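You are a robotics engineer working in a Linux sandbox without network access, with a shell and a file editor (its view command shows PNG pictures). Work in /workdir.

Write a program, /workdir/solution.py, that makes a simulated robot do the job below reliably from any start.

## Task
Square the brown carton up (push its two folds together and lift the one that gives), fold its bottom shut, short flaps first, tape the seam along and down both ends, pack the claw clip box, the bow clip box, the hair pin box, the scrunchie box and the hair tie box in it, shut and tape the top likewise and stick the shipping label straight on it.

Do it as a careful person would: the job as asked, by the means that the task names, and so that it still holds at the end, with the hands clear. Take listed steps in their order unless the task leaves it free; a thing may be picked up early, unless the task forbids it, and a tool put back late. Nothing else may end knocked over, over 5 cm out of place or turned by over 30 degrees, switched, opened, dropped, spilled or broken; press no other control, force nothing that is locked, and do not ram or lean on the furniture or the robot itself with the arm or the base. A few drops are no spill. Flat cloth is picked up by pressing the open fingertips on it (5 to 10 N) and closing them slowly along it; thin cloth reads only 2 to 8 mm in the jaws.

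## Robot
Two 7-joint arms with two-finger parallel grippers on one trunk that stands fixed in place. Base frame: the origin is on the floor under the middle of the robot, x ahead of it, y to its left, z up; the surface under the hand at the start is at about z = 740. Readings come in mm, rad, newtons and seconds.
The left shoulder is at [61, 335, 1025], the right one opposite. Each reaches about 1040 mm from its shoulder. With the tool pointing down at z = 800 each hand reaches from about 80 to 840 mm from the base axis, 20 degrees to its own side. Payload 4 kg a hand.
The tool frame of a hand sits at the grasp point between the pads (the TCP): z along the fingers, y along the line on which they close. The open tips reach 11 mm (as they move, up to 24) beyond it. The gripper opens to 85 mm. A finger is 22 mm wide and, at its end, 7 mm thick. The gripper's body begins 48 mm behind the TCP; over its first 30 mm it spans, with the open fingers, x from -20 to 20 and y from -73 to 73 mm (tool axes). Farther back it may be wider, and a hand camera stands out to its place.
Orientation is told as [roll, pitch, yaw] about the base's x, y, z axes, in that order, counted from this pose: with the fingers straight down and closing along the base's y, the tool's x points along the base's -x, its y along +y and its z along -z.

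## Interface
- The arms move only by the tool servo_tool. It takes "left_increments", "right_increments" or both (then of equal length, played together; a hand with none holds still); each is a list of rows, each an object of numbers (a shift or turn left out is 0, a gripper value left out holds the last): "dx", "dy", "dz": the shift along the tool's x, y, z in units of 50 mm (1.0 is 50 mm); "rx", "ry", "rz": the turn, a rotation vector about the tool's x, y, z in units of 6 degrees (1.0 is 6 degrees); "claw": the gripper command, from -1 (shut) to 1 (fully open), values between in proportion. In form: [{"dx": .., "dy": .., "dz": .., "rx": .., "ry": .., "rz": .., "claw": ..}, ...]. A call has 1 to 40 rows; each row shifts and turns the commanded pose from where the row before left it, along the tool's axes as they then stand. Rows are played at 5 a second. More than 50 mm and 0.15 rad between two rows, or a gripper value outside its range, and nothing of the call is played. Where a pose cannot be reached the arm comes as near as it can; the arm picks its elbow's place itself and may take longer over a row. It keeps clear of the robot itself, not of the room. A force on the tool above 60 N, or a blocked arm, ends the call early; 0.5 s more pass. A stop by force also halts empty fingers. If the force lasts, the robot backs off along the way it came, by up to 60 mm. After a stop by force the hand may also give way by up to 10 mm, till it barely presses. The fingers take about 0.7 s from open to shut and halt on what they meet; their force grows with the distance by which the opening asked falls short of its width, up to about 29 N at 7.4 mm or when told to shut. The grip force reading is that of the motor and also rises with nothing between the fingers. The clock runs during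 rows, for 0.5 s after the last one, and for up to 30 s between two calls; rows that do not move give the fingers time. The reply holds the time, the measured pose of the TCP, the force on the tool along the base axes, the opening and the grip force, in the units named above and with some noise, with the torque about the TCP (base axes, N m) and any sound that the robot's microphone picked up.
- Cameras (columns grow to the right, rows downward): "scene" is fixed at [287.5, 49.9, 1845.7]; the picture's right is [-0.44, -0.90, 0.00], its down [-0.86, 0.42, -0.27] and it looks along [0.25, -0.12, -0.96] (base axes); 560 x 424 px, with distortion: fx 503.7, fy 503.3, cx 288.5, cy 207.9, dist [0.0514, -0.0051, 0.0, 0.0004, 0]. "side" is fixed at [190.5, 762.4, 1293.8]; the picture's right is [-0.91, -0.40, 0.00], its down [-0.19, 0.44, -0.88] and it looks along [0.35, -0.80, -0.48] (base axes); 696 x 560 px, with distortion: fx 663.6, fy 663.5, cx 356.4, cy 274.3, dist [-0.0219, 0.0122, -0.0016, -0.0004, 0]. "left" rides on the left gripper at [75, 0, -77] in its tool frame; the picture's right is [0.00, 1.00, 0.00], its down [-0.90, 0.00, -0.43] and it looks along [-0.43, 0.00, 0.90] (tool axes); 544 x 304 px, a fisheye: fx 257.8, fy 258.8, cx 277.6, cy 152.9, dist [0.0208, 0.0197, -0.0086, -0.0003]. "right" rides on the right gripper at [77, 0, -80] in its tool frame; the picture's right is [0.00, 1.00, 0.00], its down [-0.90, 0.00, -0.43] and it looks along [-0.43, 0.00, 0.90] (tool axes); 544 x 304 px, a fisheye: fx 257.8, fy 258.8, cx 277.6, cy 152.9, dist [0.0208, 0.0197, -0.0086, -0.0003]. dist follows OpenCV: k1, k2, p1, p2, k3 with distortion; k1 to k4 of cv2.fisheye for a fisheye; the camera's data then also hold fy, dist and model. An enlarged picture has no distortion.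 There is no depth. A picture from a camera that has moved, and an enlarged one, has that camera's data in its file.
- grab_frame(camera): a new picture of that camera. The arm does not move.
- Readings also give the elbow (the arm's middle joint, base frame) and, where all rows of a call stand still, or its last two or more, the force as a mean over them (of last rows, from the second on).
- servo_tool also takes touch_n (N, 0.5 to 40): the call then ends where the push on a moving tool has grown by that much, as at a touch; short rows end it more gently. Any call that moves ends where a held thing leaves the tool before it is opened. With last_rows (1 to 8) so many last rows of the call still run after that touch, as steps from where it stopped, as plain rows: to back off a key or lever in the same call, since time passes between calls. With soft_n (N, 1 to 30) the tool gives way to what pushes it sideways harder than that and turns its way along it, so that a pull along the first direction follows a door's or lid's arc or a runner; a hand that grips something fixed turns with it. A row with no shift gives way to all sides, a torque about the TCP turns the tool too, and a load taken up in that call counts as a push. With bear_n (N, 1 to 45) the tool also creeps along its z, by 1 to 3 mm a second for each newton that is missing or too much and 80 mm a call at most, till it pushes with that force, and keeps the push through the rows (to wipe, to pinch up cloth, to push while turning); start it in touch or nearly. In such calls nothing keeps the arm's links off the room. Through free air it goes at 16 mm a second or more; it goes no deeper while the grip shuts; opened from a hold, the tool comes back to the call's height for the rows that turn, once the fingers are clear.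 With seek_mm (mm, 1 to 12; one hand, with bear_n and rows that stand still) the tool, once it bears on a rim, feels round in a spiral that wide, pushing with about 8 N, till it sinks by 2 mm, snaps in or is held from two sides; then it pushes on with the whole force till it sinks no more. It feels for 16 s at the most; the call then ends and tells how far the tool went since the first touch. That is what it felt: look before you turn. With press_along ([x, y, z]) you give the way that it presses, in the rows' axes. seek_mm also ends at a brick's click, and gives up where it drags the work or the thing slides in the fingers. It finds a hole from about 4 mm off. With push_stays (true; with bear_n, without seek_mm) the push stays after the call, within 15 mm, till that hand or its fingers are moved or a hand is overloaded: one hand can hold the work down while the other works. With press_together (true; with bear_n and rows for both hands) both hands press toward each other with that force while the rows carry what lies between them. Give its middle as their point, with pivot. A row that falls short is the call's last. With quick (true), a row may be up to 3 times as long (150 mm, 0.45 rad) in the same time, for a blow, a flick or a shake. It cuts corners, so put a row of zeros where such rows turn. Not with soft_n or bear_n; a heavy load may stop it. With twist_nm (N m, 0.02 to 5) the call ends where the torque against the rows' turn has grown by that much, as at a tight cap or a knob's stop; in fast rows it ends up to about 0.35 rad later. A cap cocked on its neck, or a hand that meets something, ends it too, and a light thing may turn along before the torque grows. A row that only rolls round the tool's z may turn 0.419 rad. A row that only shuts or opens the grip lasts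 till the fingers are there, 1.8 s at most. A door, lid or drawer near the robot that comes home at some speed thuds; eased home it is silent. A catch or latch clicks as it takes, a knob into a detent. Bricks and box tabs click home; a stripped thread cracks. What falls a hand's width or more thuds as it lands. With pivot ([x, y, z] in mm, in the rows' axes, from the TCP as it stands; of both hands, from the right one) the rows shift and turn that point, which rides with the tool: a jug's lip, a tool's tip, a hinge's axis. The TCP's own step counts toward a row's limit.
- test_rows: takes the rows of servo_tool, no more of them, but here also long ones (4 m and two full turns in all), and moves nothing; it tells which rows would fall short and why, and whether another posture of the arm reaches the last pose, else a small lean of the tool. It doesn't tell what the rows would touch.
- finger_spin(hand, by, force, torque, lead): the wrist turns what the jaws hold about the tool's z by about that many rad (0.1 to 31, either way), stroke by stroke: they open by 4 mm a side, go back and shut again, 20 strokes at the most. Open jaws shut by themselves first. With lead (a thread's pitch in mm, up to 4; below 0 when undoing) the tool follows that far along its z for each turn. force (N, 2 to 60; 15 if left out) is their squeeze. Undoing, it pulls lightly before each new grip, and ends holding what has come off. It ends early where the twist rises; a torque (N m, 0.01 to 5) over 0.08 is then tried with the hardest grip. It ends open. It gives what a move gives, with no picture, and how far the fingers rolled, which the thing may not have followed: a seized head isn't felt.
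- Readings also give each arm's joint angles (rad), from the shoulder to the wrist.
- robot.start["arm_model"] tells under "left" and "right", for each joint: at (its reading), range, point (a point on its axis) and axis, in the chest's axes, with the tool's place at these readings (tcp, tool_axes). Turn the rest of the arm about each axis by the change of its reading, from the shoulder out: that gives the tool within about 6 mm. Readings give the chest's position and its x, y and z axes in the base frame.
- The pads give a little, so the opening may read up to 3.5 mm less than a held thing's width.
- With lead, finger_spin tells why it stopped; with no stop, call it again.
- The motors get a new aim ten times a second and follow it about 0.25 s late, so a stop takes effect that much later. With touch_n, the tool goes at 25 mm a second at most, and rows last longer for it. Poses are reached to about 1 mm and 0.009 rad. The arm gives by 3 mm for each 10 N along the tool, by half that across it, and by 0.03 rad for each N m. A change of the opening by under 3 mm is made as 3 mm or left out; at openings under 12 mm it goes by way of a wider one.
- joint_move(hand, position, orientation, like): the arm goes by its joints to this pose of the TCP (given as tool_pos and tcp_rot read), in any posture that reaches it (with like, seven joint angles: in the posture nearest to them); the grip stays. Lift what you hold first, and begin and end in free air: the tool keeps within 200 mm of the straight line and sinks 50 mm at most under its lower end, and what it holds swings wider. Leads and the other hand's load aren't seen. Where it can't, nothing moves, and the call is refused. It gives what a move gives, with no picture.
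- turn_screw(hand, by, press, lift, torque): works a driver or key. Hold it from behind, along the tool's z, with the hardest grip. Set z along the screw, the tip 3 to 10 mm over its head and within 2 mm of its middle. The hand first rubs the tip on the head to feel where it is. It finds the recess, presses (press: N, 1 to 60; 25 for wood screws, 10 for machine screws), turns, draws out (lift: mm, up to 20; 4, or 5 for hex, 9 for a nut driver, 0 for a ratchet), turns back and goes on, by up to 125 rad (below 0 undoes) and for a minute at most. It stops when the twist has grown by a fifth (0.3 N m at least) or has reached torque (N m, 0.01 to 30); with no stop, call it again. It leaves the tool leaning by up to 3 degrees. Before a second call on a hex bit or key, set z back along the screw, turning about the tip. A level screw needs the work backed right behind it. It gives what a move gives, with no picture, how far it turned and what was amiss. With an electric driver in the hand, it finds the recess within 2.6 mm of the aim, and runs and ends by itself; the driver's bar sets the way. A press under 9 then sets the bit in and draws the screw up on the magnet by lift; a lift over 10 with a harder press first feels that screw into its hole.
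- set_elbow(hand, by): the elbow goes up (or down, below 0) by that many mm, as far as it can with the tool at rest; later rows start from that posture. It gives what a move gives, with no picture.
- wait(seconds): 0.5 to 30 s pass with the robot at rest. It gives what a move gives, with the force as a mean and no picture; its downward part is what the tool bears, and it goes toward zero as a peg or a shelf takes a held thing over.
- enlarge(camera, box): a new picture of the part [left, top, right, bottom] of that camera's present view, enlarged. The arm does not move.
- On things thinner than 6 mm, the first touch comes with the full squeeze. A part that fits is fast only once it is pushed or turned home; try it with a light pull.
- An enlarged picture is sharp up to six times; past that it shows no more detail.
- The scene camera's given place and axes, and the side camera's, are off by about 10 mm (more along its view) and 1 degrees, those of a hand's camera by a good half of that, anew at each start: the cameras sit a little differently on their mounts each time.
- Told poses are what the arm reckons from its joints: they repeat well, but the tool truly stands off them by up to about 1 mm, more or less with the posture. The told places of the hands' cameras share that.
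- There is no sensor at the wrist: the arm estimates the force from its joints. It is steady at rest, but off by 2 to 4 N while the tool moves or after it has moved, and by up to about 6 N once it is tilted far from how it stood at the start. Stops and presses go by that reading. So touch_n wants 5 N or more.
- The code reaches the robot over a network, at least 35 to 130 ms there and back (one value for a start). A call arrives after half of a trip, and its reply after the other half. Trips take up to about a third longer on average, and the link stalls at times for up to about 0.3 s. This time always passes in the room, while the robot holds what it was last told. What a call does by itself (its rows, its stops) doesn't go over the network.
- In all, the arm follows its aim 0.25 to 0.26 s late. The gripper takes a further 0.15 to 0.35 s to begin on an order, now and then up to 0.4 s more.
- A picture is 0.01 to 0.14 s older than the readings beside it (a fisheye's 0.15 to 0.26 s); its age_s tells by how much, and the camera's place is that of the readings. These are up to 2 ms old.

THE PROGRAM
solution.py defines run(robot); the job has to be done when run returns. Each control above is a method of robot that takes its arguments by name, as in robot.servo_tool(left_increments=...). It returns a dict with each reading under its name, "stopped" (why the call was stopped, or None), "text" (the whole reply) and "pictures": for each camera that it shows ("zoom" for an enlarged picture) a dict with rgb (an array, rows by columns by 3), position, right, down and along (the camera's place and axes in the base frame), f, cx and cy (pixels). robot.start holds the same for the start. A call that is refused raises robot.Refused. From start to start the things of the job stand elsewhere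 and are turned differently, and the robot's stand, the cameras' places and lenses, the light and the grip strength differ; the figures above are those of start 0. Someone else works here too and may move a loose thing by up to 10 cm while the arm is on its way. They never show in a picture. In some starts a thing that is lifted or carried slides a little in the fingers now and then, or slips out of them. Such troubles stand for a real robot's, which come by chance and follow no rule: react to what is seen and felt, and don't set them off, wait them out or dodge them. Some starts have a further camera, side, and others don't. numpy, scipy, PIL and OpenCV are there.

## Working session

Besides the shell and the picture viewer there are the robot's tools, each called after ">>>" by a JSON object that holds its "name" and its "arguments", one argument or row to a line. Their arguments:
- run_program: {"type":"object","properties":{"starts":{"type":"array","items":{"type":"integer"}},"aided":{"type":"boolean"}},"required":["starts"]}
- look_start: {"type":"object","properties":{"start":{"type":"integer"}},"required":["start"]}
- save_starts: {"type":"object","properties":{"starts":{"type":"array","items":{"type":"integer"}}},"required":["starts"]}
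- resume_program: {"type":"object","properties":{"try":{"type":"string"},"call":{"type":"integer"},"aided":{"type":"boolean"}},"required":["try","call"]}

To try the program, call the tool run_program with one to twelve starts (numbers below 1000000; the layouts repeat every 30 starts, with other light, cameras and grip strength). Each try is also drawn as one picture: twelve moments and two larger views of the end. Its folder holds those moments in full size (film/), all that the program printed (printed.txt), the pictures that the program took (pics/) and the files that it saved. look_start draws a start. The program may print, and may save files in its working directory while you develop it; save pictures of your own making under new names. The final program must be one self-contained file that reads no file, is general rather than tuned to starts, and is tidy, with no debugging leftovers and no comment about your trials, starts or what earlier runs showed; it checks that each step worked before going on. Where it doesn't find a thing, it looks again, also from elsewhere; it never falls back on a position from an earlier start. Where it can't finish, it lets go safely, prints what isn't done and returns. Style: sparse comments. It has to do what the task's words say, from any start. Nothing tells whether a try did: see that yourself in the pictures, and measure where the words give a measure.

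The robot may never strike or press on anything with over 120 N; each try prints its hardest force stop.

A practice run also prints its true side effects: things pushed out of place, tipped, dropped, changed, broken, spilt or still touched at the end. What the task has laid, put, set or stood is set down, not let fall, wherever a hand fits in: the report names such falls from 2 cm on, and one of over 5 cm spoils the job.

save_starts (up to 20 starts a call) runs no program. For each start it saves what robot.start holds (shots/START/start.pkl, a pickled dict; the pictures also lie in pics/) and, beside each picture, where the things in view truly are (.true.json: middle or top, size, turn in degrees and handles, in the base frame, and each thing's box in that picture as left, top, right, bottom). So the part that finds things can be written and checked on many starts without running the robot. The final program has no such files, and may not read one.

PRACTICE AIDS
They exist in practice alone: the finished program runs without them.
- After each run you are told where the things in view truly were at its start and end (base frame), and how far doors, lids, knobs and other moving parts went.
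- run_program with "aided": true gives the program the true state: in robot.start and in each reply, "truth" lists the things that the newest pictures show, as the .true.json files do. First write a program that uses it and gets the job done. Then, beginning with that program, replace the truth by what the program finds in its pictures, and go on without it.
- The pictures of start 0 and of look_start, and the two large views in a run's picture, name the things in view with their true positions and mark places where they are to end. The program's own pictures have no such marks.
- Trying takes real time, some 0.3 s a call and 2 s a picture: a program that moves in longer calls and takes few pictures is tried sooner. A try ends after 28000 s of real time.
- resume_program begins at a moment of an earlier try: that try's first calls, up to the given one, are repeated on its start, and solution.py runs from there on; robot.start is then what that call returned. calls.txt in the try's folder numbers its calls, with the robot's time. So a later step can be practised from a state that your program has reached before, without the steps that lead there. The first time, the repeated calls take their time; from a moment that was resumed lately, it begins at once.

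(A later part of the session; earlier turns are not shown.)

```bash
cd /workdir && ls && ls src && wc -l src/*.py
```

```text
__pycache__
exp
ikstudy.py
mk.sh
mont.py
off.py
pics
runs
shots
sim.py
solution.py
src
start0
tmp
tools.py
arms7.py
base0.py
calib0.py
cam.py
core.py
core_old.py
dev.py
explain.py
eyes.py
geo.py
job.py
kin0.py
mv0.py
mv1.py
see_truth.py
    1 src/arms7.py
  135 src/base0.py
   43 src/calib0.py
   37 src/cam.py
  353 src/core.py
  304 src/core_old.py
   36 src/dev.py
   16 src/explain.py
   58 src/eyes.py
  129 src/geo.py
  407 src/job.py
   38 src/kin0.py
   69 src/mv0.py
   68 src/mv1.py
   66 src/see_truth.py
 1760 total
```

```bash
cd /workdir && cat src/core.py
```

```text
import cv2
import numpy as np
from scipy.optimize import least_squares
from scipy.spatial.transform import Rotation

DEG = np.pi/180
X, Y, Z = np.eye(3)
DOWN = np.diag([-1., 1., -1.])
HANDS = ('left', 'right')
TABLE = 740.


class Failed(Exception):
    pass


def V(*a):
    return np.array(a, float)


def norm(v):
    return np.linalg.norm(v, axis=-1)


def unit(v):
    return v/norm(v)[..., None]


def level(v):
    return unit(V(v[0], v[1], 0))


def heading(deg):
    return V(np.cos(deg*DEG), np.sin(deg*DEG), 0)


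def bearing(v):
    return np.arctan2(v[1], v[0])/DEG


def across(v):
    return np.cross(Z, v)


def wrap(deg, period=360):
    return (deg+period/2) % period-period/2


def at_height(p, z):
    return V(p[0], p[1], z)


def turn(axis, deg):
    return Rotation.from_rotvec(unit(axis)*deg*DEG).as_matrix()


def rotvec(R):
    return Rotation.from_matrix(R).as_rotvec()


def frame(z, x):
    z = unit(z)
    x = unit(x-z*(z @ x))
    return np.column_stack([x, np.cross(z, x), z])


def first_good(options, score, good=30):
    """The first option that scores well, or else the best."""
    scored = []
    for option in options:
        scored.append((score(option), option))
        if scored[-1][0] >= good:
            return option
    return max(scored, key=lambda s: s[0])[1]


def tip_reach(gap):
    return 24.3-57*(1-np.sqrt(1-(gap/114-.103)**2))


def at_tip(tip, R, gap=0.):
    return tip-R[:, 2]*tip_reach(gap), R


def shift(pose, d):
    return pose[0]+d, pose[1]


def steps_between(a, b, step, angle):
    return max(1, int(np.ceil(max(norm(b[0]-a[0])/step, norm(rotvec(a[1].T @ b[1]))/DEG/angle)-1e-6)))


def line(a, b, n):
    w = rotvec(a[1].T @ b[1])
    return [(a[0]+(b[0]-a[0])*k/n, a[1] @ Rotation.from_rotvec(w*k/n).as_matrix()) for k in range(1, n+1)]


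def dense(start, ways, step=40., angle=8.):
    """Fills in rows between the given poses, equally many for each hand."""
    out = {h: [] for h in ways}
    for k in range(max(map(len, ways.values()))):
        ends = {h: (out[h][-1] if out[h] else start[h], w[min(k, len(w)-1)]) for h, w in ways.items()}
        n = max(steps_between(*e, step, angle) for e in ends.values())
        for h, e in ends.items():
            out[h] += line(*e, n)
    return out


class Arm:
    """Kinematics for many postures at once."""
    RADII = V(58, 60, 52, 52, 58, 50, 48)
    HAND = V((0, 0, 0, 20), (0, 0, -105, 45), (0, 40, -65, 30), (0, -40, -65, 30), (76, 0, -85, 24))

    def __init__(self, start, hand):
        m = start['arm_model'][hand]
        origin, axes = V(*start['chest position']), np.array(start['chest axes']).T
        self.zero = V(*m['at'])
        self.low, self.high = np.array(m['range']).T
        self.points = np.array(m['point']) @ axes.T+origin
        self.axes = unit(np.array(m['axis'])) @ axes.T
        self.tcp, self.tool = axes @ m['tcp']+origin, axes @ np.array(m['tool_axes']).T
        self.cross = np.array([np.cross(a, np.eye(3)).T for a in self.axes])
        self.shoulder = self.points[1]
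        self.load = np.zeros((0, 4))

    def forward(self, Q):
        d = (Q-self.zero)[:, :, None, None]
        turns = np.eye(3)+np.sin(d)*self.cross+(1-np.cos(d))*(self.cross @ self.cross)
        R, t = np.tile(np.eye(3), (len(Q), 1, 1)), np.zeros((len(Q), 3))
        P, A = [], []
        for i in range(7):
            P.append(R @ self.points[i]+t)
            A.append(R @ self.axes[i])
            R = R @ turns[:, i]
            t = P[-1]-R @ self.points[i]
        return R @ self.tcp+t, R @ self.tool, np.stack(P, 1), np.stack(A, 1)

    def solve(self, Q, pose, rounds):
        """Moves the joints as little as possible, as the arm's own control does."""
        for k in range(rounds+1):
            p, R, P, A = self.forward(Q)
            e = np.c_[(pose[0]-p)/300, rotvec(pose[1] @ R.transpose(0, 2, 1))]
            if k == rounds:
                return Q, norm(e)
            Jt = np.concatenate([np.cross(A, p[:, None]-P)/300, A], 2)
            dq = (Jt @ np.linalg.solve(Jt.transpose(0, 2, 1) @ Jt+1e-3*np.eye(6), e[..., None]))[..., 0]
            dq *= np.minimum(1, .4/(np.abs(dq).max(1, keepdims=True)+1e-9))
            Q = np.clip(Q+dq, self.low, self.high)

    def balls(self, Q):
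        """Middles and radii of balls that cover the links, the fingertips, the hand and its load."""
        p, R, P, _ = self.forward(Q)
        shoulder, elbow, wrist, flange = P[:, 1], P[:, 3], P[:, 5], P[:, 6]
        links = np.stack([.4*shoulder+.6*elbow, elbow, (2*elbow+wrist)/3, (elbow+2*wrist)/3, wrist, (wrist+flange)/2, flange], 1)
        hand = np.r_[self.HAND, self.load]
        return np.concatenate([links, p[:, None]+hand[:, :3] @ R.transpose(0, 2, 1)], 1), np.r_[self.RADII, hand[:, 3]]


class Room:
    """What the arms must keep clear of: the table, the wall on its right, and boxes around things."""

    def __init__(self):
        self.wall, self.edge = -500., 200.
        self.boxes = {}
        self.put('pole', V(-35, 0, 0), 0, (80, 80, 1200))

    def put(self, name, middle, yaw, size):
        self.boxes[name] = at_height(middle, TABLE), turn(Z, yaw), V(size[0]/2, size[1]/2, size[2])

    def distance(self, P, skip=()):
        d = P[..., 1]-self.wall
        if 'table' not in skip:
            d = np.minimum(d, P[..., 2]-TABLE)
        for name, (middle, R, half) in self.boxes.items():
            if name.split()[0] not in skip:
                o = np.abs((P-middle) @ R)-half
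                d = np.minimum(d, norm(np.maximum(o, 0))+np.minimum(o.max(-1), 0))
        return d


class Bot:
    """Moves the arms along poses, each a place and a rotation matrix."""

    def __init__(self, robot):
        self.robot, self.last = robot, robot.start
        self.arm = {h: Arm(robot.start, h) for h in HANDS}
        self.room = Room()
        self.random = np.random.default_rng(0)
        self.aim = {h: self.pose(h) for h in HANDS}
        self.heard = ''

    def call(self, name, **args):
        reply = getattr(self.robot, name)(**args)
        if 'left_tool_pos' in reply:
            self.last = reply
        self.heard += ' '.join(row for row in reply['text'].split('\n') if row.startswith('heard'))
        return reply

    def pose(self, h):
        return V(*self.last[h+'_tool_pos']), Rotation.from_euler('xyz', self.last[h+'_tcp_rot']).as_matrix() @ DOWN

    def joints(self, h):
        return V(*self.last[h+'_joint angles'])

    def force(self, h):
        return V(*self.last[h+'_wrist_force'])

    def gap(self, h):
        return self.last[h+'_finger_gap']

    def lag(self, h):
        """How far the tool stands off its aim, which grows with the force on it."""
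        return self.pose(h)[0]-self.aim[h][0]

    def wait(self, seconds):
        self.call('wait', seconds=seconds)

    def rows(self, h, path, gap):
        rows, (p, R) = [], self.aim[h]
        for q, S in path:
            values = np.r_[R.T @ (q-p)/50, rotvec(R.T @ S)/DEG/6]
            rows.append(dict(zip(('dx', 'dy', 'dz', 'rx', 'ry', 'rz'), values.tolist())))
            p, R = q, S
        if gap is not None:
            rows[0]['claw'] = float(np.clip(gap/42.5-1, -1, 1))
        return rows

    def rows_off_wall(self, path):
        arm, Q = self.arm['right'], self.joints('right')[None]
        for k, pose in enumerate(path):
            Q, _ = arm.solve(Q, pose, 2)
            if arm.balls(Q)[0][0, 1, 1] < self.room.wall+68:
                return k
        return len(path)

    def play(self, paths, gaps, letting_go=False, **options):
        """Plays the rows; tells whether an expected touch ended them."""
        done, total = 0, len(next(iter(paths.values())))
        while done < total:
            n = min(40, total-done)
            if 'right' in paths and self.rows_off_wall(paths['right'][done:done+n]) < n:
                self.call('set_elbow', hand='right', by=300)
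                n = max(self.rows_off_wall(paths['right'][done:done+n]), min(n, 3))
            part = {h: p[done:done+n] for h, p in paths.items()}
            increments = {h+'_increments': self.rows(h, p, gaps.get(h)) for h, p in part.items()}
            reply = self.call('servo_tool', **increments, **options)
            done += n
            short = [row for row in reply['text'].split('\n') if 'out of reach' in row]
            trouble = reply['stopped'] or (short and short[0])
            for h, p in part.items():
                self.aim[h] = self.pose(h) if trouble else p[-1]
            if trouble:
                if 'as much as was asked' in trouble:
                    return True
                if letting_go and 'left the tool' in trouble:
                    return self.play(dense(self.aim, {h: p[-1:] for h, p in paths.items()}, 4), gaps, True)
                raise Failed(trouble)
        return False

    def go(self, h, *poses, step=40., angle=8., gap=None, **options):
        return self.play(dense(self.aim, {h: poses}, step, angle), {h: gap}, **options)

    def both(self, *pairs, step=40., angle=8., **options):
        ways = {h: [pair[i] for pair in pairs] for i, h in enumerate(HANDS)}
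        return self.play(dense(self.aim, ways, step, angle), {}, **options)

    def nudge(self, h, d, **options):
        return self.go(h, shift(self.aim[h], d), **options)

    def grip(self, h, gap):
        self.play({h: [self.aim[h]]*6}, {h: gap}, True)

    def clearance(self, h, Q, touch, alone):
        """With touch, the hand is at work: it may meet the table and the things named."""
        B, r = self.arm[h].balls(Q)
        free = self.room.distance(B)-r
        if touch is not None:
            free[:, 7] = 1e3
            free[:, 8:] = self.room.distance(B[:, 8:], ('table', *touch))-r[8:]+15
        for side, arm in self.arm.items():
            trunk = np.linspace(at_height(arm.shoulder, 700), arm.shoulder, 6)
            free[:, 3:] = np.minimum(free[:, 3:], norm(B[:, 3:, None]-trunk).min(2)-r[3:]-55)
            if side != h and not alone:
                other, radii = arm.balls(self.joints(side)[None])
                free = np.minimum(free, (norm(B[:, :, None]-other[0])-radii).min(2)-r+15)
        return free.min(1)

    def follow(self, h, Q, start, route, touch=None, alone=False):
        """Where each posture ends on this route, and its least margin on the way."""
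        arm, margin = self.arm[h], np.full(len(Q), 1e3)
        for pose in dense({h: start}, {h: route}, 50, 10)[h]:
            Q, miss = arm.solve(Q, pose, 3)
            joint = np.minimum(Q-arm.low, arm.high-Q).min(1)*250
            margin = np.minimum.reduce([margin, joint, self.clearance(h, Q, touch, alone), 100-miss*2e4])
        return Q, margin

    def postures(self, h, route, touch, alone):
        seeds = self.random.uniform((-1.8, 0, -2, .5, -2.8, -1.9, -2.9), (1.8, 1.9, 2, 2.4, 2.8, 1.9, 2.9), (128, 7))
        seeds[0] = self.joints(h)
        Q, miss = self.arm[h].solve(seeds, route[0], 25)
        Q = Q[np.argsort(miss)[:max(1, np.sum(miss < 2e-3))]]
        return Q, self.follow(h, Q, route[0], route, touch, alone)[1]

    def ease(self, h, route, touch=('carton',)):
        """The margin that the best posture keeps on this route."""
        return self.postures(h, route, touch, True)[1].max()

    def directly(self, h, route, touch=('carton',), alone=False):
        """The margin kept by going to the route in a straight line and along it."""
        q, there = self.follow(h, self.joints(h)[None], self.aim[h], route[:1])
        return min(there[0]+10, self.follow(h, q, route[0], route, touch, alone)[1][0])

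    def stage(self, h, route, gap=None, touch=('carton',), alone=False, detour=True):
        """Goes to the route's first pose, in a posture that is good for all of it."""
        here, best = self.joints(h), self.directly(h, route, touch, alone)
        if best < 25:
            Q, along = self.postures(h, route, touch, alone)
            there = np.min([self.clearance(h, here+(Q-here)*k, None, False) for k in np.linspace(.05, 1, 20)], 0)+10
            margin = np.minimum(along, there)
            if detour and max(best, margin.max()) < min(10, along.max()-10):
                self.park(h)
                return self.stage(h, route, gap, touch, alone, False)
            for i in np.argsort(3*np.abs(Q-here).max(1)-np.minimum(margin, 55))[:8]:
                if margin[i] > max(best+8, 0) and self.jump(h, route[0], Q[i]):
                    best = margin[i]
                    break
        if best < 0:
            raise Failed(f'the {h} arm has no clear way')
        self.go(h, route[0], gap=gap)
        return best

    def stage_both(self, pairs, gap):
        for i, h in enumerate(HANDS):
            self.stage(h, [pair[i] for pair in pairs], gap, alone=True)

    def ease_both(self, pairs):
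        return min(self.ease(h, [pair[i] for pair in pairs]) for i, h in enumerate(HANDS))

    def park(self, h, gap=None):
        place = V(430, 330 if h == 'left' else -300, 1110)
        poses = [(place, frame(-Z, heading(yaw))) for yaw in (0, 60, -60, 120, -120)]
        self.stage(h, [max(poses, key=lambda pose: min(self.directly(h, [pose]), 40))], gap, detour=False)

    def jump(self, h, pose, like):
        angles = Rotation.from_matrix(pose[1] @ DOWN.T).as_euler('xyz')
        try:
            reply = self.call('joint_move', hand=h, position=pose[0].tolist(), orientation=angles.tolist(), like=like.tolist())
        except self.robot.Refused:
            return False
        self.aim[h] = self.pose(h)
        if reply['stopped']:
            raise Failed(reply['stopped'])
        return True
```

```bash
cd /workdir && cat src/geo.py src/eyes.py src/see_truth.py src/cam.py src/dev.py src/explain.py
```

```text
LONG, SHORT, HIGH, FLAP, FLAT = 213.5, 153.5, 95., 73., 357.
SEAM = heading(40)
TOP_UPSIDE_DOWN, TOP_UPRIGHT = TABLE+FLAP+HIGH+1, TABLE+HIGH
GUN_AXIS, LABEL_HEIGHT, TRAY_FLOOR = TABLE+29, TABLE+75, TABLE+4
BOXES = {'claw clip box': V(85, 46, 34), 'bow clip box': V(80, 50, 26), 'hair pin box': V(70, 36, 20),
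         'scrunchie box': V(54, 54, 34), 'hair tie box': V(75, 40, 28)}


def lean(n, r, deg):
    """Fingers toward n, the hand standing back along r by deg, its camera on the outer side."""
    c, s = np.cos(deg*DEG), np.sin(deg*DEG)
    return frame(n*c-r*s, -n*s-r*c)


def touching(point, normal, R, gap=0.):
    """The pose in which the fingertips just meet a face."""
    return at_tip(point+normal*(10*abs(R[:, 0] @ normal)+(gap/2+6)*abs(R[:, 1] @ normal)), R, gap)


def on_flap(hinge, inward, angle, R, out=55):
    c, s = np.cos(angle*DEG), np.sin(angle*DEG)
    normal = Z*s-inward*c
    return touching(hinge+out*(Z*c+inward*s)+2*normal, normal, R)


def lifted(pair, height):
    return [shift(pose, height*Z) for pose in pair]


def at_folds(fold, u, angle, sides, slack=0., slide=0.):
    """Both hands on the flat carton's folds while the right one rises by angle."""
    v = across(u)
    press = np.interp(angle, (25, 50), (17, 2))-slack
    fold = fold+u*slide
    diagonal = (210+147*np.cos(angle*DEG))*u+147*np.sin(angle*DEG)*Z
    tilt = turn(v, -np.arcsin(unit(diagonal)[2])/DEG*np.interp(angle, (15, 50), (0, .6)))
    left = turn(v, np.interp(angle, (40, 90), (0, -38))) @ frame(-Z, sides[0]*v)
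    right = tilt @ frame(-Z, sides[1]*v)
    return [at_tip(fold+(press-7)*u+np.interp(angle, (40, 90), (1.5, 5.5))*Z, left),
            at_tip(fold+diagonal+5*Z+tilt @ u*(7-press)+right[:, 2]*np.interp(angle, (25, 50), (3.5, 12)), right)]


def at_right_wall(fold, u, angle, side):
    c, s = np.cos(angle*DEG), np.sin(angle*DEG)
    return at_tip(fold+(216+max(147*c, 127*c))*u+(127*s+3)*Z, frame(-Z, side*across(u)))


def turning(start, end, h, tilt, slope, side):
    """One hand's poses that come to an end wall, carry the carton from start to end, and leave it.

    Start and end hold a place, the long axis and a roll: 0 lying, 90 bottom up, 180 lying again, 270 upright.
    """
    (a, u, roll), (b, w, next_roll) = start, end

    def pose(k, half, raised=0.):
        rolled = (next_roll-roll)*k
        axis = turn(Z, wrap(bearing(w)-bearing(u))*k) @ u
        bottom = turn(axis, -roll-rolled) @ -across(axis)
        height = (HIGH/2+FLAP*(bottom[2] > 0))*abs(bottom[2])+(SHORT/2+1.75)*norm(bottom[:2])
        middle = at_height(a+(b-a)*k, TABLE+height+raised)-20*(next_roll == 270)*bottom
        n = axis if h == 'left' else -axis
        return touching(middle-n*half, -n, lean(n, turn(axis, tilt-rolled) @ Z, slope) @ turn(Z, side), 56)

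    def over(k):
        return shift(pose(k, 150), Z*(1000-pose(k, 150)[0][2]))

    hold, lift = LONG/2-3.25, 1.5+7*(next_roll != roll)
    return ([over(0), pose(0, 135), pose(0, 118)],
            [pose(0, hold)]+[pose(k, hold, lift) for k in np.linspace(0, 1, 19)]+[pose(1, hold, -1)],
            [pose(1, 113), pose(1, 135), over(1)])


def at_short_flaps(place, t, top, angle):
    return [on_flap(at_height(place, top-5)-n*LONG/2, n, angle, lean(n, Z, 72)) for n in (-t, t)]


def at_long_flap(place, t, top, h, angle):
    g = across(t)
    middle = at_height(place+30*t, top-2)
    if h == 'left':
        return on_flap(middle+g*SHORT/2, -g, angle, lean(-g, Z, 48), np.interp(angle, (30, 80), (55, 42)))
    return on_flap(middle-g*SHORT/2, g, angle, frame(-Z, t))


def on_short_flaps(place, t, top):
    g = across(t)
    return at_tip(at_height(place, top-5)-43*g, lean(-g, Z, 75) @ turn(Z, 180), 85)


def on_seam(place, t, top):
    return at_tip(at_height(place+30*t, top), frame(-Z, t), 30)


def beside_seam(place, t, top):
    g = across(t)
    return at_tip(at_height(place+10*t-58*g, top+4), frame(lean(g, Z, 55)[:, 2], t))


def gun_grip(slant, reach=181., depth=3.):
    """The tool's pose in the gun's axes, which stand at the roller: x from the handle, z along the roller."""
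    return V(-reach, 30, depth), frame(X*np.sin(slant*DEG)-Z*np.cos(slant*DEG), X)


def holding_gun(roller, axes, grip):
    return roller+axes @ grip[0], axes @ grip[1]


def hanging(t, tilt):
    return frame(across(t), -(Z*np.cos(tilt*DEG)+t*np.sin(tilt*DEG)))


# Places of the roller: along the seam, above the top, and the gun's tilt.
TAPE_START = (-165, 60, 0), (-150, -45, 0), (-130, -45, 0)
TAPE_FIRST_END = (-109, -45, 0), (-110, -2, 0), (-116, 10, 0), (-112, 18, 0), (-100, 18, 0), (-100, 7.5, 0), (-45, 7.5, 0)
TAPE_TOP = (20, 7.5, 10), (95, 8, 40)
TAPE_FAR_END = (104, 8, 50), (112, 13, 52), (124, 8, 57), (126, -14, 62), (108, -16, 62), (108, -60, 62)
TAPE_LEAVE = (150, -58, 44), (155, 60, 25), (60, 70, 0)


def taping(place, t, top, grip, *stretches):
    return [holding_gun(at_height(place+a*t, top+z), hanging(t, tilt), grip) for s in stretches for a, z, tilt in s]


def label_pinch(side):
    """The tool's pose in the label's axes (x toward its far end, z up), pointing side degrees to the right of x."""
    d = heading(-side)
    return at_tip(V(-33, min(side, 45)*12/45, 0), frame(d, across(d)))


class Eyes(Bot):
    """Knows where the things are."""

    def __init__(self, robot):
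        super().__init__(robot)
        self.mount = {h: np.zeros(6) for h in HANDS}
        self.place, self.axis, self.roll = None, -Y, 0
        self.opened = self.flaps_in = self.shut = self.gun_taken = False

    def top(self):
        return TOP_UPSIDE_DOWN if self.roll == 90 else TOP_UPRIGHT

    def picture(self, h):
        self.wait(.5)
        return self.call('grab_frame', camera=h)['pictures'][h]

    def look(self, h, target, along, distance, ups):
        """Brings the hand's camera to see the target clear of the fingers."""
        poses = [viewpoint(target, along, distance, up) for up in ups]
        pose = first_good(poses, lambda p: self.directly(h, [p], ()), 25)
        if self.directly(h, [pose], ()) < 25:
            pose = first_good(poses, lambda p: self.ease(h, [p], ()))
        other = HANDS[h == 'left']
        if norm((self.aim[other][0]-target)[:2]) < 300 and not self.holding_down:
            self.park(other)
        self.stage(h, [pose], 85, ())
        return self.picture(h)

    holding_down = False

    def note_carton(self):
        size = {0: (220, 240, 160), 90: (220, 160, 170 if self.shut else 245), 180: (220, 240, 160),
                270: (220, 160, 96 if self.shut else 170)}[self.roll]
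        self.room.put('carton', self.place, bearing(self.axis), size)

    def note_gun(self, roller, axes):
        yaw = bearing(axes[:, 0])
        self.room.put('gun handle', roller+axes @ V(-225, 30, 0), yaw, (150, 26, 46))
        self.room.put('gun roll', roller+axes @ V(-108, 58, 0), yaw, (104, 104, 58))
        self.room.put('gun roller', roller+axes @ V(-25, 10, 0), yaw, (78, 48, 58))

    def note_leaflet(self, middle, yaw):
        R = turn(Z, yaw) @ turn(X, -33)
        self.room.boxes['leaflet'] = at_height(middle, TABLE+133)+R[:, 1]*60, R, V(212, 62, 160)

    def note_grip(self):
        p, R = self.in_hand
        balls = V((0, 0, 0, 28), (-108, 58, 0, 56), (-270, 30, 0, 25))
        self.arm['left'].load = np.c_[(balls[:, :3]-p) @ R, balls[:, 3]]

    def survey_views(self, h):
        s = 1 if h == 'left' else -1
        target = V(500, 130 if h == 'left' else -210, TABLE)
        views = ((0, 0, 0), (20, 180, 45), (15, -90, 90), (25, 90, -20), (0, 0, -80), (22, 0, -125))
        return [self.look(h, target, heading(s*side)*np.sin(tilt*DEG)-Z*np.cos(tilt*DEG), 420, [heading(s*up)])
                for tilt, side, up in views]

class Eyes(Eyes):
    def tr(self, name):
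        return TRUTH[name]
    def survey(self):
        B, r = self.arm['right'].balls(self.joints('right')[None])
        self.room.wall = min(-500, (B[0, :, 1]-r).min()-25)
        self.room.put('things', V(560, 0, 0), 0, (700, 1300, 110)); self.room.put('leaflet', V(880, 0, 0), 0, (300, 900, 265))
        self.park('right', 85); self.survey_views('left'); self.park('left'); self.survey_views('right')
        del self.room.boxes['things']
        L = LAYOUT; self.room.edge, self.room.wall = L[0], L[1]
        l = TRUTH.get('carton leaflet') or dict(centre=(L[0]+500, L[1]+650, 873), yaw=-90); self.note_leaflet(V(*l['centre']), l['yaw'])
        t = self.tr('white order tray'); self.room.put('tray', V(*t['centre']), t['yaw'], (215, 205, 38))
        l = self.tr('shipping label'); self.label = V(*l['centre']); a = heading(l['yaw']+90); self.room.put('feeder', self.label+a*60, bearing(a), (110, 100, 106))
        self.gun = self.gun_truth(); self.note_gun(*self.gun)
        c = self.tr('brown carton'); self.place, self.axis = at_height(c['centre'], TABLE), heading(c['yaw'])
    def gun_truth(self):
        g = self.tr('blue tape gun'); G = turn(Z, g['yaw']); return at_height(g['handles'][0], GUN_AXIS)+G @ V(237.5, -30, 0), G
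    def see_flat(self):
        v = across(self.axis); self.look('left', self.place+73*self.axis-40*v, -Z, 400, [v, -v])
        if REAL: c = self.tr('brown carton'); self.place, self.axis = at_height(c['centre'], TABLE), heading(c['yaw'])
        elif self.room.distance(self.place+275*self.axis+5*Z, ('table',)) < 6 and self.looked: self.place = self.place-26*self.axis
        self.looked = True
        return self.place-105*self.axis, self.axis
    looked = False; seen = 0
    def see_lying(self):
        v = across(self.axis); self.room.put('carton', self.place+50*self.axis, bearing(self.axis), (330, 240, 160))
        self.look('left', self.place+50*Z, v*.5-Z*.87, 380, [-v, self.axis, -self.axis, v])
        self.seen += 1
        if not REAL: return 38 if self.seen == 1 else 87
        c = self.tr('brown carton'); self.place, self.axis = at_height(c['centre'], TABLE), heading(c['yaw'])
        angle = self.tr('brown carton left wall')['now']
        if angle > 84: self.place = self.place+self.axis*SHORT/2*np.cos(angle*DEG); self.note_carton()
        return angle
    def see_carton(self):
        self.note_carton(); v = across(self.axis)
        self.look('left', at_height(self.place, self.top()), -Z, 300 if self.roll == 90 else 330, [v, -self.axis, self.axis, -v])
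        if REAL:
            c = self.tr('brown carton'); i = self.tr('brown carton inside'); old = self.place, self.axis
            if self.roll in (90, 270): self.place = at_height(i['top'], TABLE)
            self.axis = heading(bearing(self.axis)+wrap(c['yaw']-bearing(self.axis), 180))
            print('    carton off', self.place-old[0], '%.1f' % wrap(bearing(self.axis)-bearing(old[1])))
        self.note_carton()
    def see_gun(self):
        roller, G = self.gun; self.holding_down = True
        self.look('left', roller+G @ V(-150, 30, 0), -Z, 300, [X, -Y, Y]); self.holding_down = False
        self.gun = self.gun_truth(); self.note_gun(*self.gun); return self.gun
    def see_grip(self):
        self.picture('left'); p, R = self.pose('left'); p0, R0 = self.in_hand; s0 = np.arcsin(R0[0, 2])/DEG
        if REAL:
            g = self.tr('blue tape gun'); A = R @ R0.T; h, m = (V(*g['handles'][0])-p) @ A, (V(*g['centre'])-p) @ A
            sag = np.arctan2(h[2]-m[2], m[0]-h[0])/DEG; S = turn(Y, sag); m = m @ S
            self.in_hand = gun_grip(s0+sag, m[0]+142, -m[2]); print('    grip slant %.0f -> %.1f' % (s0, s0+sag), self.in_hand[0], self.gap('left'), self.last['left_grip_force'])
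        elif SAG: self.in_hand = gun_grip(38, 194)
        self.note_grip()
    def see_tape(self):
        t = -self.axis
        for h, n in (('right', -t), ('left', t)):
            self.look(h, at_height(self.place+108*n, self.top()-20), -n*.64-Z*.77, 220, [n, across(n), -across(n)])
    def see_box(self, name):
        t = self.tr(name); self.look('right', V(*t['centre']), -Z, 250, [X, Y, -Y, -X]); t = self.tr(name)
        return V(*t['centre']), [heading(t['yaw']), -heading(t['yaw'])]
    def see_label(self):
        self.look('left', self.label, -Z, 240, [X, -Y, Y]); l = self.tr('shipping label'); a = heading(l['yaw']+90)
        self.label = V(*l['centre']); self.room.put('feeder', self.label+a*60, bearing(a), (110, 100, 106))
        return self.label, a


def project(c, P):
    d = np.asarray(P, float)-c['position']
    x, y, z = d @ c['right'], d @ c['down'], d @ c['along']
    k = c.get('dist')
    if c.get('model') == 'fisheye':
        r = np.hypot(x, y)+1e-9
        t = np.arctan2(r, z)
        m = t*(1+k[0]*t**2+k[1]*t**4+k[2]*t**6+k[3]*t**8)/r
        x, y = x*m, y*m
    else:
        x, y = x/z, y/z
        if k is not None:
            r2 = x*x+y*y
            m = 1+k[0]*r2+k[1]*r2**2+k[4]*r2**3
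            x, y = x*m+2*k[2]*x*y+k[3]*(r2+2*x*x), y*m+k[2]*(r2+2*y*y)+2*k[3]*x*y
    return np.stack([c['f']*x+c['cx'], c.get('fy', c['f'])*y+c['cy']], -1)


def rays(c, uv):
    uv = np.asarray(uv, float)
    K = np.array([[c['f'], 0, c['cx']], [0, c.get('fy', c['f']), c['cy']], [0, 0, 1]])
    undistort = cv2.fisheye.undistortPoints if c.get('model') == 'fisheye' else cv2.undistortPoints
    n = undistort(uv.reshape(-1, 1, 2), K, np.asarray(c.get('dist', np.zeros(5)), float)).reshape(-1, 2)
    return unit(n[:, :1]*c['right']+n[:, 1:]*c['down']+c['along']).reshape(uv.shape[:-1]+(3,))


def on_plane(c, uv, z):
    d = rays(c, uv)
    return c['position']+d*((z-c['position'][2])/d[..., 2])[..., None]


def viewpoint(target, along, distance, up):
    """The tool pose whose camera looks at the target, with up at the picture's top."""
    R = frame(along, up) @ turn(Y, 25.5)
    return target-unit(along)*distance-R @ V(76, 0, -78), R

import pickle, time
np.set_printoptions(precision=1, suppress=True, linewidth=200)
TRUTH = {}; SEEN = []
_call = Bot.call
def _dev_call(self, name, **a):
    r = _call(self, name, **a)
    for t in r.get('truth', []): TRUTH[t['name']] = t
    SEEN[:] = [t['name'] for t in r.get('truth', [])]
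    if name in ('joint_move', 'set_elbow'): print('   ', name, a['hand'], 't=%.0f' % r['t'], np.round(r[a['hand']+'_joint angles'], 2).tolist())
    if r.get('stopped'): print('    STOP', r['stopped'][:90])
    return r
Bot.call = _dev_call
_stage = Bot.stage
def _dev_stage(self, h, poses, *a, **k):
    m = _stage(self, h, poses, *a, **k)
    if m < 30: print('    stage', h, 'margin %.0f' % m, np.round(self.joints(h), 2).tolist())
    return m
Bot.stage = _dev_stage
def save(name, p):
    cv2.imwrite(name+'.png', p['rgb'][:, :, ::-1]); pickle.dump(p, open(name+'.pkl', 'wb'))
def snap(b, cam, name):
    p = b.call('grab_frame', camera=cam)['pictures'][cam]; save(name, p); return p
def zoom_at(b, cam, P, rad, name):
    c = b.call('grab_frame', camera=cam)['pictures'][cam]; uv = project(c, P); r = rad/norm(P-c['position'])*c['f']; H, W = c['rgb'].shape[:2]
    box = [max(0, uv[0]-r), max(0, uv[1]-r*H/W), min(W, uv[0]+r), min(H, uv[1]+r*H/W)]
    try: save(name, b.call('enlarge', camera=cam, box=[int(v) for v in box])['pictures']['zoom'])
    except b.robot.Refused: save(name, c)
def state(b, tag='', look=True):
    if look: b.call('grab_frame', camera='scene')
    s = tag+' t=%.0f' % b.last['t']
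    for h in HANDS: s += ' %s%s' % (h[0], str(np.round(b.force(h)).astype(int).tolist()).replace(' ', ''))
    s += ' '+' '.join(''.join(w[0] for w in n.split()[2:])+'=%.0f' % t['now'] for n, t in sorted(TRUTH.items()) if 'now' in t and n in SEEN and abs(t['now']) > .9)
    if 'brown carton' in SEEN:
        c = TRUTH['brown carton']; s += ' | c%s y%.0f t%.0f' % (str([int(v) for v in c['centre']]).replace(' ', ''), c['yaw'], c['tilt'])
    print(s)

def explain(b, h, route, touch=('carton',), alone=False):
    Q, m = b.postures(h, route, touch, alone); q = Q[m.argmax()][None]; arm = b.arm[h]; worst = (1e9,)
    P = dense({h: route[0]}, {h: route}, 50, 10)[h]
    for k, pose in enumerate(P):
        q, miss = arm.solve(q, pose, 3); j = np.minimum(q-arm.low, arm.high-q)[0]*250; B, r = arm.balls(q); B = B[0]
        c = [(j.min(), 'j%d' % (j.argmin()+1)), (100-miss[0]*2e4, 'miss')]
        for n in list(b.room.boxes)+['table', 'wall']:
            rm = Room(); rm.boxes = {n: b.room.boxes[n]} if n in b.room.boxes else {}; rm.wall = b.room.wall if n == 'wall' else -1e4
            d = rm.distance(B, () if n == 'table' else ('table',))-r; d[7] = 1e3; d[8:] += 15
            if n == 'table' or n.split()[0] in touch: d[8:] = 1e3
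            c.append((d.min(), '%s/ball%d' % (n, d.argmin())))
        c.append((b.clearance(h, q, touch, alone)[0]+.1, 'self'))
        w = min(c)
        if w[0] < worst[0]-.1 and worst[0] > -15: worst = (w[0], w[1], '%d/%d' % (k, len(P)))
    return '[%.0f %s @%s]' % worst
```

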